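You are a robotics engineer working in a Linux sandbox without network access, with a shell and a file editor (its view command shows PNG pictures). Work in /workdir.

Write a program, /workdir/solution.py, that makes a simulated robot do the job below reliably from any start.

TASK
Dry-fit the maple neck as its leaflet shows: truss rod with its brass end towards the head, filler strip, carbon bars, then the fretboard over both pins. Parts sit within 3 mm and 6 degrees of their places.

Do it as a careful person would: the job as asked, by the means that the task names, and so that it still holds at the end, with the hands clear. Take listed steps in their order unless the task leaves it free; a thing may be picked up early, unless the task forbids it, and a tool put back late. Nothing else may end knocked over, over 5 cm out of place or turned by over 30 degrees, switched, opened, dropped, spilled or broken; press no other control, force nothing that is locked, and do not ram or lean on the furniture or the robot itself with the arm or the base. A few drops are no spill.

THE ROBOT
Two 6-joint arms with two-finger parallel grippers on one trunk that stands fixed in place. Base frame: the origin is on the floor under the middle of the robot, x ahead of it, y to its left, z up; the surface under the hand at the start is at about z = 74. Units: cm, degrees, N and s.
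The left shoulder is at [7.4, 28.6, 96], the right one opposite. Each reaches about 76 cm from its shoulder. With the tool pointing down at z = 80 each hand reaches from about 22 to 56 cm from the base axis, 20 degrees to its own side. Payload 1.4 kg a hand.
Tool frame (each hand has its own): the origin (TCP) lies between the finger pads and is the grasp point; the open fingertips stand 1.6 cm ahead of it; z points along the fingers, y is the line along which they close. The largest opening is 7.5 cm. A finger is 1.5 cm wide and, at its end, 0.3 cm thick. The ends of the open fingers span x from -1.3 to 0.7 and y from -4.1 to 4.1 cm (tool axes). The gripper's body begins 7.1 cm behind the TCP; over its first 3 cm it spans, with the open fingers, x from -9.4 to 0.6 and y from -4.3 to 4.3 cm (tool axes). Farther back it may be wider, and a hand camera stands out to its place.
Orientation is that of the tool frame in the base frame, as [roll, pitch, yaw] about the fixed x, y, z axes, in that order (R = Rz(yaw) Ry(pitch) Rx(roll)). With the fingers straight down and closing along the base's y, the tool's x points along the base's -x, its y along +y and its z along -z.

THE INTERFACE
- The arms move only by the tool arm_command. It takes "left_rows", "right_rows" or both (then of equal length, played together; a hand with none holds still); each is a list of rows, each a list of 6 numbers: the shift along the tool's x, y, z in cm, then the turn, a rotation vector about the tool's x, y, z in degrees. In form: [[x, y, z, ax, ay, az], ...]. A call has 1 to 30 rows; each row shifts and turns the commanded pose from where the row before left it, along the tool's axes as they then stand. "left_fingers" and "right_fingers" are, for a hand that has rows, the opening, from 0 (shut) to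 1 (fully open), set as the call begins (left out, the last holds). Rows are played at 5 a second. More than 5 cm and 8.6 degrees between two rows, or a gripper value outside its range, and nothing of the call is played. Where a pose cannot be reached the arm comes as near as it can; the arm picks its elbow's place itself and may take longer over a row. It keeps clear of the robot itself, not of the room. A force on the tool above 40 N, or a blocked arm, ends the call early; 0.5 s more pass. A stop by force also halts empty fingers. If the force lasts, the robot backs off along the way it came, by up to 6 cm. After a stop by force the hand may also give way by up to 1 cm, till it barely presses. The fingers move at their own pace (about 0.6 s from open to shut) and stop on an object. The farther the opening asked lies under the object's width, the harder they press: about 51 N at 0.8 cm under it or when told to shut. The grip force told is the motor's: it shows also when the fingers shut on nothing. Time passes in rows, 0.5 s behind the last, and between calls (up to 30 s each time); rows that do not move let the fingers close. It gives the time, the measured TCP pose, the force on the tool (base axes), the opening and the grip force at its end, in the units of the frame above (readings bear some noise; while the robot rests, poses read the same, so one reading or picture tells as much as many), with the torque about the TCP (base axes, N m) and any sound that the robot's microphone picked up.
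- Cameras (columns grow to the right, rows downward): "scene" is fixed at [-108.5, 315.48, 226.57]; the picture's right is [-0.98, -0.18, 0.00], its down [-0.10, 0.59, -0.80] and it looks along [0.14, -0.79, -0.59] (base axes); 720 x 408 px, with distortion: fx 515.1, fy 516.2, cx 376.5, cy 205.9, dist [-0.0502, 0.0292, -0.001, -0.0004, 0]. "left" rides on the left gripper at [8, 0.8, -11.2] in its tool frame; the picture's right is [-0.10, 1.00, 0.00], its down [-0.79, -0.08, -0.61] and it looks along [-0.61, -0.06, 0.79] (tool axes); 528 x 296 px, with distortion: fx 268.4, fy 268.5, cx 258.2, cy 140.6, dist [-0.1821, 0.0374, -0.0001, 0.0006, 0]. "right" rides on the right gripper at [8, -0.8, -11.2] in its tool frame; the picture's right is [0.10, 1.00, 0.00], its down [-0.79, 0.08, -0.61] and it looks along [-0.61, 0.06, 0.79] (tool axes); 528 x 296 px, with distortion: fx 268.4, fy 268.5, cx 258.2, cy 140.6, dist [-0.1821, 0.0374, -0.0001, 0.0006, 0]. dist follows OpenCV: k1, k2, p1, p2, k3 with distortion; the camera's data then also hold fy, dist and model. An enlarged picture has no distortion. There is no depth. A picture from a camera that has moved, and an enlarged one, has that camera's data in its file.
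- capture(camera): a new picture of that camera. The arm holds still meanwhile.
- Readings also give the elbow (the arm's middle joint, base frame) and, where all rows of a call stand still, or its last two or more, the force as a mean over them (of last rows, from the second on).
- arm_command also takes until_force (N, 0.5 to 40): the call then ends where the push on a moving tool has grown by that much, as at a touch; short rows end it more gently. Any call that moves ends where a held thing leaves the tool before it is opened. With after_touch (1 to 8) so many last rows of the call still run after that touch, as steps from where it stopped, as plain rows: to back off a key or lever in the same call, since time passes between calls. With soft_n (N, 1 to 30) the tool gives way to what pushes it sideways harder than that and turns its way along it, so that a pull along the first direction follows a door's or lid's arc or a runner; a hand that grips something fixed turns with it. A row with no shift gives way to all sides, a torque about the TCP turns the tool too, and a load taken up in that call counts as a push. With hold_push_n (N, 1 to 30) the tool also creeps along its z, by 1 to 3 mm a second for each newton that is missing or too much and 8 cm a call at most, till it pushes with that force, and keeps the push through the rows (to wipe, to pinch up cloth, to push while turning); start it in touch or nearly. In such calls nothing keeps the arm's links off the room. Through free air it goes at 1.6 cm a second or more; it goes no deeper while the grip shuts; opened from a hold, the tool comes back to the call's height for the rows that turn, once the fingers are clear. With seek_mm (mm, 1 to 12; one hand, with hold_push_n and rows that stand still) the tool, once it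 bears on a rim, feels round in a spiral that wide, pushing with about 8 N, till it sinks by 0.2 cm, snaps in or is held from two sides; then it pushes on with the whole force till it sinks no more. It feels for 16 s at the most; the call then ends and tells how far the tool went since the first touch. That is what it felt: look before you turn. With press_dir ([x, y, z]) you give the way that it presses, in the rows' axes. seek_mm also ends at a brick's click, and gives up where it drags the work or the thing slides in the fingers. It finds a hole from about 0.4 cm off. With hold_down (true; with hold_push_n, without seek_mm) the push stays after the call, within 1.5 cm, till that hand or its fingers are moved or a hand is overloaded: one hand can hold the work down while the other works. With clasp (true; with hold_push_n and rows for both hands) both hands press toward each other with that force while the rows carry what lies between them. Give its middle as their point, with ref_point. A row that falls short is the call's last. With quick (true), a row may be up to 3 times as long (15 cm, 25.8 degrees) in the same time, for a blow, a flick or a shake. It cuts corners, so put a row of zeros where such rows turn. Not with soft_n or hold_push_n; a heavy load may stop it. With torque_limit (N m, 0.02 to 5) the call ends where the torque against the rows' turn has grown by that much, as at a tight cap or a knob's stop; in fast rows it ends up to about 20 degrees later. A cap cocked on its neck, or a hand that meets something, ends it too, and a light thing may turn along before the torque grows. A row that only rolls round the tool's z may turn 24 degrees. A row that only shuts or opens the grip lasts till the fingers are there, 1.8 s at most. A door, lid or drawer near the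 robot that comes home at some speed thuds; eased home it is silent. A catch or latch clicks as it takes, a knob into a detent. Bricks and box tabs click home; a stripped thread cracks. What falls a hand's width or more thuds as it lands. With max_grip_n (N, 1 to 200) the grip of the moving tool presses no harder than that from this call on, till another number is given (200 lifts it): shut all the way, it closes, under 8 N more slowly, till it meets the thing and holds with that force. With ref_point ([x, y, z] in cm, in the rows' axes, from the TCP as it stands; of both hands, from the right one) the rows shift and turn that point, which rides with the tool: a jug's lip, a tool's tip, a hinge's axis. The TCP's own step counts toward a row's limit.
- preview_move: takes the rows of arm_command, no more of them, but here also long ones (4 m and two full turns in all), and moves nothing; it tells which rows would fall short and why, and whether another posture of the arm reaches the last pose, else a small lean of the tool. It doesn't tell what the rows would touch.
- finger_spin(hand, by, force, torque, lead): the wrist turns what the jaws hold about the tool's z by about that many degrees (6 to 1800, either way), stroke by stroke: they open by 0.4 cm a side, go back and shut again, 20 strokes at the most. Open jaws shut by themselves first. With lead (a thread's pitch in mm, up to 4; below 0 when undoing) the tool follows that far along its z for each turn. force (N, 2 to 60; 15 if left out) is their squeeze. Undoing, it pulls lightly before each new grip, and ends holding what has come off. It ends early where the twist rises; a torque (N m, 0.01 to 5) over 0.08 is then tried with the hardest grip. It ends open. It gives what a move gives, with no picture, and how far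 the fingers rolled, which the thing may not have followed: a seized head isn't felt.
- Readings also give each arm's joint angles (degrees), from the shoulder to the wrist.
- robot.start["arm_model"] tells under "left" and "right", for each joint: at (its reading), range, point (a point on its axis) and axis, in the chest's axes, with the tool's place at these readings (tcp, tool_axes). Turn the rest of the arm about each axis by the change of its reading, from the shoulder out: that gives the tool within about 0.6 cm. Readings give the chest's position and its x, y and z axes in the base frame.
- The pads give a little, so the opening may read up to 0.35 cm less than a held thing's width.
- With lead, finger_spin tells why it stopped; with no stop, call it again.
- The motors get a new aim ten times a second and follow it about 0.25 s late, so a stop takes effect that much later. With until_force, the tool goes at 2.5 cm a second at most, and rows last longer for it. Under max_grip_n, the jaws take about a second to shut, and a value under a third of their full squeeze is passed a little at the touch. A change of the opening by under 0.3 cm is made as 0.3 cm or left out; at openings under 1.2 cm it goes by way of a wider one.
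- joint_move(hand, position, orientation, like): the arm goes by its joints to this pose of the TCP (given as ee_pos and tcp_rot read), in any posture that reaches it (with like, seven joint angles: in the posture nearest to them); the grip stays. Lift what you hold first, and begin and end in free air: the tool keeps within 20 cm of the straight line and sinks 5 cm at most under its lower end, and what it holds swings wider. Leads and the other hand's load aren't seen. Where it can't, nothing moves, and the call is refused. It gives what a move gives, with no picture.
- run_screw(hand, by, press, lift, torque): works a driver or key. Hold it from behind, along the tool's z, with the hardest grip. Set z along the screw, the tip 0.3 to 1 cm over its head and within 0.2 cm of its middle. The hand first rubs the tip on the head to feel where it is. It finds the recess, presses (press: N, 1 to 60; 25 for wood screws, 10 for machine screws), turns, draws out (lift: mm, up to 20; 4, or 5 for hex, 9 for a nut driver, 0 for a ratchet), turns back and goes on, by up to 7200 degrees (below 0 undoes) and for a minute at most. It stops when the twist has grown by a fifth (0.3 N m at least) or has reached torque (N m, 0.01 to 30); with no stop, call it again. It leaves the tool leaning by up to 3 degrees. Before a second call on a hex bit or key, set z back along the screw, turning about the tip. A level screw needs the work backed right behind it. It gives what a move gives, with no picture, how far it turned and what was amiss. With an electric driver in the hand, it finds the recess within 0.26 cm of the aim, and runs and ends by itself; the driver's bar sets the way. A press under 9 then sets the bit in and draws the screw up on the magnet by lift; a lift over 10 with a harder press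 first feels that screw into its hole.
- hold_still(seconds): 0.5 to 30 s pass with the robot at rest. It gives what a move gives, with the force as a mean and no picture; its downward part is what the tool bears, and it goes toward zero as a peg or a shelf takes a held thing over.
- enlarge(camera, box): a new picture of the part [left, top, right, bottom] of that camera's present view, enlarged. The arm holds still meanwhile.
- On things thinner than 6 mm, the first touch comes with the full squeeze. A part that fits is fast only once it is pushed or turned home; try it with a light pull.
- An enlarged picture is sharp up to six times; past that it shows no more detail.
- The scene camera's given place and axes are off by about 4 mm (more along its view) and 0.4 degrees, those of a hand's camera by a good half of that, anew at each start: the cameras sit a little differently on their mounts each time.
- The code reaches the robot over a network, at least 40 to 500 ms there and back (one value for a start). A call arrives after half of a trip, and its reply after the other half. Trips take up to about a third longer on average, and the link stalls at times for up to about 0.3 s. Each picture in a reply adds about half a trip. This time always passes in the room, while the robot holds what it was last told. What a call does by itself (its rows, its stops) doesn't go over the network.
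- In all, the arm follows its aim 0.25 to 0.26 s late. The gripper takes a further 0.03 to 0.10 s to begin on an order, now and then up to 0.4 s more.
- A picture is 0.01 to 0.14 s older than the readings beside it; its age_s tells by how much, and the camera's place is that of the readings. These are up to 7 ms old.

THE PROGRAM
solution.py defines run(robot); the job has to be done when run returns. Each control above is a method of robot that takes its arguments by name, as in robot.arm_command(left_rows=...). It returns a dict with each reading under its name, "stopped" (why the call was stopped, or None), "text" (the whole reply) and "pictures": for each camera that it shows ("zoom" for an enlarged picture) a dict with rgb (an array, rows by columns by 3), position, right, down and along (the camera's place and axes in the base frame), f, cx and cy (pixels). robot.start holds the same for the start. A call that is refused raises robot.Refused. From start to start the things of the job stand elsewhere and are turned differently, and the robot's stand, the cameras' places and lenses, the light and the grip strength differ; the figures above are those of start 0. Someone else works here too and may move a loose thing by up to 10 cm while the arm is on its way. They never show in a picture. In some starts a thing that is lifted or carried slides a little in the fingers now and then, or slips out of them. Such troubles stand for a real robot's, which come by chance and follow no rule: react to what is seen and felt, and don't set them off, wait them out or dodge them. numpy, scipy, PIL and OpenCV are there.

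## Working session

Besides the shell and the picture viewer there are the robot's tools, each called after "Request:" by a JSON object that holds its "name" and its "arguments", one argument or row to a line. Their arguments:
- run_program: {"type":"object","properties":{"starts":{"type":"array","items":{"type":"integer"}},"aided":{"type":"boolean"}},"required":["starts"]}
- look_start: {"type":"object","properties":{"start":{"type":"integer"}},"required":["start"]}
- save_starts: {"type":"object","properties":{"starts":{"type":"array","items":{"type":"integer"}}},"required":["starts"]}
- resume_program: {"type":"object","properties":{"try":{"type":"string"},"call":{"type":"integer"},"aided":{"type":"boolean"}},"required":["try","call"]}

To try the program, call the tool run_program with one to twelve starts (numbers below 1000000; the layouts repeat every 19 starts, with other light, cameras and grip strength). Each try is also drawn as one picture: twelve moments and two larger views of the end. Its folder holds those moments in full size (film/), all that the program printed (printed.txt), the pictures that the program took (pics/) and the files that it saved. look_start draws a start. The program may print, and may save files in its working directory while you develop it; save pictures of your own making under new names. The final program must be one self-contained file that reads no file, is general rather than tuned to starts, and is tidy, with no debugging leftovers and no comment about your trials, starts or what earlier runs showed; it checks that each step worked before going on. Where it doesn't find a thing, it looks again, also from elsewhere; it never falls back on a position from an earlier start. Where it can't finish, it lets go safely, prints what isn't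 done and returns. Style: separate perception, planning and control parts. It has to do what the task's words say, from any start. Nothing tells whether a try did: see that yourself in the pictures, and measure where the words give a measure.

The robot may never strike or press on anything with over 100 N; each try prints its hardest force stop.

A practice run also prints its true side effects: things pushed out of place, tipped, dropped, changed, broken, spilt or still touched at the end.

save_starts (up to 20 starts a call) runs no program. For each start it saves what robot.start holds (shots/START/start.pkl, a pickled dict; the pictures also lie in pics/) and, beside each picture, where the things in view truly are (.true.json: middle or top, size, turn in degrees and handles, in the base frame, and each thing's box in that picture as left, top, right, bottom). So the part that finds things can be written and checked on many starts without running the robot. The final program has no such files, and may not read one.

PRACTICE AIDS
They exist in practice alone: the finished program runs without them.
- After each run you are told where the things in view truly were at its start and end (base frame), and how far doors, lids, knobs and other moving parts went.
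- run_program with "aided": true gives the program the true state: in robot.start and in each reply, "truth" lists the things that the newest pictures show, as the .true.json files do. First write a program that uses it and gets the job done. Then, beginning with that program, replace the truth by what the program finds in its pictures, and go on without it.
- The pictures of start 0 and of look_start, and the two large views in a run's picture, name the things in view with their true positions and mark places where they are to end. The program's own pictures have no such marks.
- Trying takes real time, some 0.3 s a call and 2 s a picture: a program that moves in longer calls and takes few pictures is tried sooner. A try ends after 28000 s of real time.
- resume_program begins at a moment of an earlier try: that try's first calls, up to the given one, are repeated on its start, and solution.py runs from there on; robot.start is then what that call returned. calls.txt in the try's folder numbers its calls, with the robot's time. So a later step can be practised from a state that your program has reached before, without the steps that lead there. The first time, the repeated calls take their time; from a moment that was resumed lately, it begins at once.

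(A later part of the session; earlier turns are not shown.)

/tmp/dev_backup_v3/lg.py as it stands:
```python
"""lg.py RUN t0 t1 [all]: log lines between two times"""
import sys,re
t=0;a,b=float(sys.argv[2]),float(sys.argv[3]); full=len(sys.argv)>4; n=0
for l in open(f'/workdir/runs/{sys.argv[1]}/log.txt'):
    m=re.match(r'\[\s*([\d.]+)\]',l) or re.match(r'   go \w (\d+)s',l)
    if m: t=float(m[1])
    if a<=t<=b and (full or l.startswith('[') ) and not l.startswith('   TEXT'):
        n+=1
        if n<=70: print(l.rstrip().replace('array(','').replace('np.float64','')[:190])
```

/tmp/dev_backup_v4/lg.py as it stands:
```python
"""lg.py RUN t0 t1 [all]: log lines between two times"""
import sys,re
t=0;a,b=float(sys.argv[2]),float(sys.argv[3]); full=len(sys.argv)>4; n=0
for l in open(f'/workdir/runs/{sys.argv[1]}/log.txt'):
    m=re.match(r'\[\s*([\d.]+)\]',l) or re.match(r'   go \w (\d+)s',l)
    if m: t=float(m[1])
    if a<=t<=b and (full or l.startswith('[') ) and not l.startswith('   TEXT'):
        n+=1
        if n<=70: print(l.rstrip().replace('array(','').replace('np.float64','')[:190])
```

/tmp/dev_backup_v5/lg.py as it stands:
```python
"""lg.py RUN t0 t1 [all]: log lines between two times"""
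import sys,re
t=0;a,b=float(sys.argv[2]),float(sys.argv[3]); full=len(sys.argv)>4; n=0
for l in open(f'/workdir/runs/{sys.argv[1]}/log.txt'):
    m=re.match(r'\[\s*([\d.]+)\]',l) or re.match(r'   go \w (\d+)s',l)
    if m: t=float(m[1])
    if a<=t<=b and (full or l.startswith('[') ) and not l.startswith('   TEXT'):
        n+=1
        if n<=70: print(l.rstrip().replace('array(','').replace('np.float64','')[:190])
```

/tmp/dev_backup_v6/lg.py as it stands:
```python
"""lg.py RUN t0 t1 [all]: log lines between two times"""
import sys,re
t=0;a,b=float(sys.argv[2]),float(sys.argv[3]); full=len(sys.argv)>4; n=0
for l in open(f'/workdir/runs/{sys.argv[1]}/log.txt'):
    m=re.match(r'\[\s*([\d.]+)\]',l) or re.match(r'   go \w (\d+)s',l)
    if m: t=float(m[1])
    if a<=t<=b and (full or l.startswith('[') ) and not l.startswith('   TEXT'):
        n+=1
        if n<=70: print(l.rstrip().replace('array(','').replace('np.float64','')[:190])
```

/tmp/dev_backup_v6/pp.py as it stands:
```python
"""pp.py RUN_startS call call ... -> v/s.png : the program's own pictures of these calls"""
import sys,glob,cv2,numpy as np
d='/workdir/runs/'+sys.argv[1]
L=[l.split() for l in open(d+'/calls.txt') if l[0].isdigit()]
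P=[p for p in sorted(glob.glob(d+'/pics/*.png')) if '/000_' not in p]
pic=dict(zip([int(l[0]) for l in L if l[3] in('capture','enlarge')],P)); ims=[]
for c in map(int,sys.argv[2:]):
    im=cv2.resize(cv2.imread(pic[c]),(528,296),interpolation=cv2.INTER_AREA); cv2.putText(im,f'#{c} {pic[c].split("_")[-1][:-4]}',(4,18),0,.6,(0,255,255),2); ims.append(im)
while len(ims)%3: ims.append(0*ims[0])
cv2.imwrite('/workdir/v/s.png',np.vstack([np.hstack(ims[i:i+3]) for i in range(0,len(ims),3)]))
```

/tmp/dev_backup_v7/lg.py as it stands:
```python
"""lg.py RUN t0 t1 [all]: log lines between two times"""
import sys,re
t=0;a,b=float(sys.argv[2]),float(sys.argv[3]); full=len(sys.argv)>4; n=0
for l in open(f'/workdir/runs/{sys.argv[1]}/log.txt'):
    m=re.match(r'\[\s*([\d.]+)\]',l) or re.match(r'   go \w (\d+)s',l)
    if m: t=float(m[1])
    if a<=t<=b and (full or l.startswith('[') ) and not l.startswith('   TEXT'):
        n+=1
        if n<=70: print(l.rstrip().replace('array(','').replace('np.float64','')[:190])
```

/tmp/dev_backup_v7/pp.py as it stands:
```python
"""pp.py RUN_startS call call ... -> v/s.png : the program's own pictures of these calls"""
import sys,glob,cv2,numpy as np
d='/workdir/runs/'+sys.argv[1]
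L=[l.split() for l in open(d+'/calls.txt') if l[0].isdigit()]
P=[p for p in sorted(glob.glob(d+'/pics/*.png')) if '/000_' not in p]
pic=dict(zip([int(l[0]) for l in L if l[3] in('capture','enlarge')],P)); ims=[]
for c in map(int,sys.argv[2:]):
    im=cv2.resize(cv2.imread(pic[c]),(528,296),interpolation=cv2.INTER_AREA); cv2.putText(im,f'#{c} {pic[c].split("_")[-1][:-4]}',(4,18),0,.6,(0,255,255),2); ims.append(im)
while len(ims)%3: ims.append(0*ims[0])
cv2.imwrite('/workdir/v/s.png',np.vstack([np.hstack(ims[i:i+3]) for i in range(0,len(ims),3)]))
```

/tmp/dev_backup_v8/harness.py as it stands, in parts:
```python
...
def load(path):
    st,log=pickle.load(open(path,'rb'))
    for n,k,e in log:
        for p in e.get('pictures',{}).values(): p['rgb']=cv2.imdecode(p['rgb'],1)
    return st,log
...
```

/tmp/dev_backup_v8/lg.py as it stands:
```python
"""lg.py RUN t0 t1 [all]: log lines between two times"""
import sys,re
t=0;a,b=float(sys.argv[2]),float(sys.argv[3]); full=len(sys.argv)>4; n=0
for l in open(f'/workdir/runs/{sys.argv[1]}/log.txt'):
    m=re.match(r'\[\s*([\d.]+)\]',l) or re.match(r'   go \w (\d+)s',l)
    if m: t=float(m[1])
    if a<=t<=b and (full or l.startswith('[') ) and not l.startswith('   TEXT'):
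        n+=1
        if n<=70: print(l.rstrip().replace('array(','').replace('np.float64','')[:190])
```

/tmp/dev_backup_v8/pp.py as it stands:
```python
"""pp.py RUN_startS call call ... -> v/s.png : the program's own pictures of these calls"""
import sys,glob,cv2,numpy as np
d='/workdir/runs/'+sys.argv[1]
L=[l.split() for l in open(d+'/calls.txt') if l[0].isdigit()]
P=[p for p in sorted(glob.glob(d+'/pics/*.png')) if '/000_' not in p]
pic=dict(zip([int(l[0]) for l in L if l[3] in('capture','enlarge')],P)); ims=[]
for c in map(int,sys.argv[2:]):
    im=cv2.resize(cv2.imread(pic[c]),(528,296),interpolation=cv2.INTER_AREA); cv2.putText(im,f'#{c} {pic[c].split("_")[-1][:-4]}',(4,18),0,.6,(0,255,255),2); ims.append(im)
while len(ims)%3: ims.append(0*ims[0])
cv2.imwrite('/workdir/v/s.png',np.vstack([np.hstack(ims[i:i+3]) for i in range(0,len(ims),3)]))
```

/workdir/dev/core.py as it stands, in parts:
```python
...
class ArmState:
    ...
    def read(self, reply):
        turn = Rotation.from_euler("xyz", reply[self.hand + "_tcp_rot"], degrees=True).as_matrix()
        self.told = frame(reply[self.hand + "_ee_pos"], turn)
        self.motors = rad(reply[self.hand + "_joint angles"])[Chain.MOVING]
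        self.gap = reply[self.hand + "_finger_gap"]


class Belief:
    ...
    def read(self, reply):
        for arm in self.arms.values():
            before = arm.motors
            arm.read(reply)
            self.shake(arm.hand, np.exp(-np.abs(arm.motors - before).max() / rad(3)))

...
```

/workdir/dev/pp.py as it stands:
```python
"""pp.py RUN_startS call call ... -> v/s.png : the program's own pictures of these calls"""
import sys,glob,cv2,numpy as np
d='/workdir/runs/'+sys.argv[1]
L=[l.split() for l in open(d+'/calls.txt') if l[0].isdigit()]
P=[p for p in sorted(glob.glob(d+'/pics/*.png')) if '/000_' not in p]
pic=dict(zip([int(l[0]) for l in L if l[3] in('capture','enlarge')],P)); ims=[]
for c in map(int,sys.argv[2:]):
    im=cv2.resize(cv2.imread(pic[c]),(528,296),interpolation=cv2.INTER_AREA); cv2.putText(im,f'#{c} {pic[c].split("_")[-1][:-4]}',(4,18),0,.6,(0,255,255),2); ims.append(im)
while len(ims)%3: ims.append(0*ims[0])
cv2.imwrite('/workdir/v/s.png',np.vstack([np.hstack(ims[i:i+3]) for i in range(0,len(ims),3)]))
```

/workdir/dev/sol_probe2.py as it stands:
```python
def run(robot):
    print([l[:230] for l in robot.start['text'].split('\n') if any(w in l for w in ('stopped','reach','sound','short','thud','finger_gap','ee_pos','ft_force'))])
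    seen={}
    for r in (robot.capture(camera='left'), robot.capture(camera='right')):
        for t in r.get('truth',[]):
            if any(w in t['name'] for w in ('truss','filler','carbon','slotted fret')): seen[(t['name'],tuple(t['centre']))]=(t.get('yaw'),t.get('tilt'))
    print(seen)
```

```bash
cd /workdir; cp dev/sol_probe2.py solution.py; sed -n '318,362p' runs/076_start350/calls.txt | awk '{printf "%s:%s%s ",$1,int($2),substr($4,1,1)}'; echo; python3 dev/pp.py 076_start350 328 330 334 338 344 356 2>&1 | tail -1
```

```text
318:458a 319:458c 320:458e 321:459e 322:462a 323:462c 324:463e 325:470a 326:472a 327:472c 328:473e 329:477a 330:479a 331:480c 332:480c 333:481e 334:484a 335:484e 336:487a 337:487e 338:490a 339:491e 340:493a 341:494e 342:497a 343:497e 344:500a 345:500e 346:503a 347:503e 348:506a 349:507e 350:510a 351:510e 352:512a 353:515a 354:520a 355:524a 356:528a 357:528c 358:532a 359:532c 360:537a 361:537c 362:538e 
KeyError: 330
```

Request:
{"name": "resume_program", "arguments": {
  "try": "070_start321",
  "call": 256,
  "aided": true
}}

```text
start 321: the program ran to its end; ended at 384 s after 2 calls; force stops 0; side effects: none; picture: runs/080_start321/film.png
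truly, at the start (base frame, cm): truss rod middle [41.5, -9.5, 75.7], turned -88.0 degrees; mahogany filler strip middle [35.5, -9.6, 75.5], turned -88.0 degrees; carbon bar middle [38.5, -9.6, 75.7], turned -88.0 degrees; carbon bar middle [44.5, -10.2, 75.7], turned -88.0 degrees; slotted fretboard middle [64.7, -0.4, 75.5], turned -90.0 degrees; strip rest middle [40.0, -9.2, 74.7], turned -88.0 degrees; tuner bushing middle [36.5, 35.5, 75.6], turned -5.0 degrees; tuner bushing middle [36.5, 38.7, 75.6], turned -22.0 degrees; tuner bushing middle [36.5, 41.9, 75.6], turned -39.0 degrees; fretboard rest middle [64.7, -0.4, 74.6], turned -90.0 degrees
truly, at the end (base frame, cm): mahogany filler strip middle [54.0, 0.0, 77.1], turned -90.0 degrees; carbon bar middle [54.4, -2.1, 77.9], turned -88.0 degrees; carbon bar middle [44.2, -10.3, 75.7], turned -88.0 degrees; slotted fretboard middle [64.7, -0.4, 75.5], turned -90.0 degrees; fretboard rest middle [64.7, -0.4, 74.6], turned -90.0 degrees; strip rest middle [39.7, -9.2, 74.7], turned -88.0 degrees; neck leaflet middle [81.0, -5.0, 87.3], turned -89.0 degrees; bushing block middle [36.5, 43.5, 74.8], turned -90.0 degrees
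['left_ee_pos: [33.89, 8.46, 86.0]', 'left_ft_force: [-0.1, 0.5, 0.1]', 'left_finger_gap: 7.45', 'right_ee_pos: [55.55, -5.44, 84.37]', 'right_ft_force: [-3.2, -1.1, -0.5]', 'right_finger_gap: 0.0']
{('truss rod', (54.0, -1.1, 76.3)): (-90.0, 0), ('mahogany filler strip', (54.0, 0.0, 77.1)): (-90.0, 0), ('carbon bar', (54.4, -2.1, 77.9)): (-88.0, 0), ('carbon bar', (44.2, -10.3, 75.7)): (-88.0, 0), ('slotted fretboard', (64.7, -0.4, 75.5)): (-90.0, 0)}
```

```bash
cd /workdir; cp dev/final_v4.txt solution.py
```

```text
(no output)
```

```bash
cd /workdir; cat > dev/jm.py <<'EOF'
import glob,pickle,os,re
for f in sorted(glob.glob('/workdir/runs/0[3-6]*_start*/rec.pkl')):
    d=os.path.dirname(f)
    if 'joint_move' not in open(d+'/calls.txt').read(): continue
    st,log=pickle.load(open(f,'rb'))
    for i,(n,k,e) in enumerate(log):
        if n=='joint_move':
            h=k['hand']; p=log[i-1][2]; g0,g1=p[h+'_finger_gap'],e[h+'_finger_gap']
            if g0>0.2 and p[h+'_finger_force']>5:
                print(d[14:],i+1,'gap',g0,g1,'F',p[h+'_finger_force'],e[h+'_finger_force'],'z',p[h+'_ee_pos'][2],'dt %.1f'%(e['clock']-p['clock']),str(p['stopped'])[:40],'LOST' if g1<0.6*g0 else '')
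EOF
timeout 500 python3 dev/jm.py > /tmp/jm.txt; wc -l /tmp/jm.txt; grep -c LOST /tmp/jm.txt; grep LOST /tmp/jm.txt | head -20; echo; grep -v LOST /tmp/jm.txt | awk 'NR%4==0' | head -24
```

```text
6 /tmp/jm.txt
0

069_start23 340 gap 0.48 0.48 F 51.6 51.9 z 83.17 dt 1.1 None 
```

```bash
cd /workdir; cat /tmp/jm.txt; ls runs/0[3-6]*_start*/rec.pkl | wc -l; python3 dev/lg.py 069_start0 262 284 all | cut -c1-170; python3 - <<'EOF'
import pickle
st,log=pickle.load(open('/workdir/runs/069_start0/rec.pkl','rb'))
for i,(n,k,e) in enumerate(log):
    if n=='joint_move':
        for j in range(i-3,i+2):
            e=log[j][2]; print(j+1,log[j][0],e.get('clock'),e.get('left_finger_gap'),e.get('left_finger_force'),e.get('left_ee_pos'),e.get('stopped'))
EOF
```

```text
051_start0 72 gap 0.46 0.46 F 50.6 50.6 z 83.93 dt 0.9 None 
051_start10 144 gap 0.39 0.39 F 50.6 50.8 z 83.36 dt 1.1 None 
054_start1 246 gap 0.93 0.93 F 50.6 50.7 z 78.78 dt 1.0 stopped in row 7 (right hand): the force 
069_start23 340 gap 0.48 0.48 F 51.6 51.9 z 83.17 dt 1.1 None 
069_start23 343 gap 0.48 0.48 F 51.6 52.1 z 85.2 dt 1.0 None 
069_start23 346 gap 0.48 0.48 F 52.1 52.0 z 85.25 dt 1.2 None 
171
   go r 264s #217 [ 41.2 -22.2  84.7] dq [-2.8 10.9 -2.3 -8.7  5.7  7.7] eq [ 0.4  0.3 -0.1  0.6  0.2  0.5] e [-0.28  0.18 -0.23] F [-3.3, -0.5, 1.1] gap 7.47
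   pic 132 r z1.0 neck 316/0.99
   pic 133 r z3.4 neck 460/1.00
[264.5]    colour r [-0.11  0.4 ]
[264.5] far wall bar 0.11 -1.18
[264.5] rims [(1.0), (1.0)]
   go l 270s #221 [41.5 18.  85.4] dq [-21.5 -46.8  71.1 -48.7   5.7  51.3] eq [-1.3  3.4  0.1 -1.6 -1.3  0.3] e [ 0.2   0.4  -1.91] F [1.2, -0.6, -0.1] gap 7.5
[270.1] TROUBLE the left arm was held back
   go r 273s #222 [ 26.3 -29.1  97.1] dq [-10.1 -11.8 -19.1  66.    2.    6.9] eq [ 0.3 -0.1  0.2 -0.1  0.1  0.5] e [-0.02  0.11 -0.05] F [-0.2, -0.2, -2.5] gap 7.47
   go l 276s #223 [28.6 26.8 97. ] dq [-11.  -17.1 -10.1  51.4   0.6   2.5] eq [-0.2 -0.2  0.3 -0.5  0.2  0.1] e [ 0.05  0.11 -0.08] F [-0.5, -0.2, -1.2] gap 7.5
   go r 279s #224 [ 40.5 -18.1  85.2] dq [ 16.8  22.    0.4 -43.7   2.1   1.1] eq [ 0.2  0.2 -0.2  0.7  0.1  0.4] e [-0.26  0.02 -0.11] F [-0.4, -0.8, 1.5] gap 7.47
   pic 134 r z1.0 neck 448/0.99
   pic 135 r z3.2 neck 510/0.98
[278.7]    colour r [-0.1   0.38]
[278.7] far wall bar 0.18 -0.9
[278.7] rims [(1.0), (1.0)]
   go l 282s #227 [41.2 17.7 87.2] dq [ 12.5  13.9   9.7 -49.3   0.5  -3. ] eq [-0.1  0.1  0.2  0.2  0.2 -0.2] e [-0.12  0.2  -0.16] F [0.7, 1.3, 1.8] gap 7.5
   pic 136 l z1.0 neck 374/0.95 |neck [-0.09 -0.01 -0.13] [-0.11  0.18  0.14]
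   pic 137 l z2.9 neck 433/1.00
[282.0]    colour l [-0.13  0.43]
[282.0] far wall bar 0.22 -0.88
[282.0] rims [(1.0), (1.0)]
[282.0] bar l there True proud [] []
218 capture None None None None None
219 enlarge None None None None None
220 arm_command 269.2 7.5 0.1 [41.57, 18.0, 85.47] None
221 joint_move 270.1 7.5 0.0 [41.51, 17.97, 85.42] None
222 arm_command 273.1 7.5 0.0 [41.51, 17.97, 85.42] None
```

```bash
cd /workdir; cmp solution.py runs/076_start350/solution.py && cmp solution.py runs/070_start312/solution.py && echo identical; grep -nE '^(import|from) ' solution.py; grep -n 'print(' solution.py; tail -4 solution.py
```

```text
identical
7:import contextlib
8:import itertools
10:import cv2
11:import numpy as np
12:from scipy.spatial import ConvexHull
13:from scipy.spatial.transform import Rotation
2701:            print(f"Not fitted: {', '.join(part.name for part in remaining)} ({trouble}).")


def run(robot):
    Fitter(robot).run()
```

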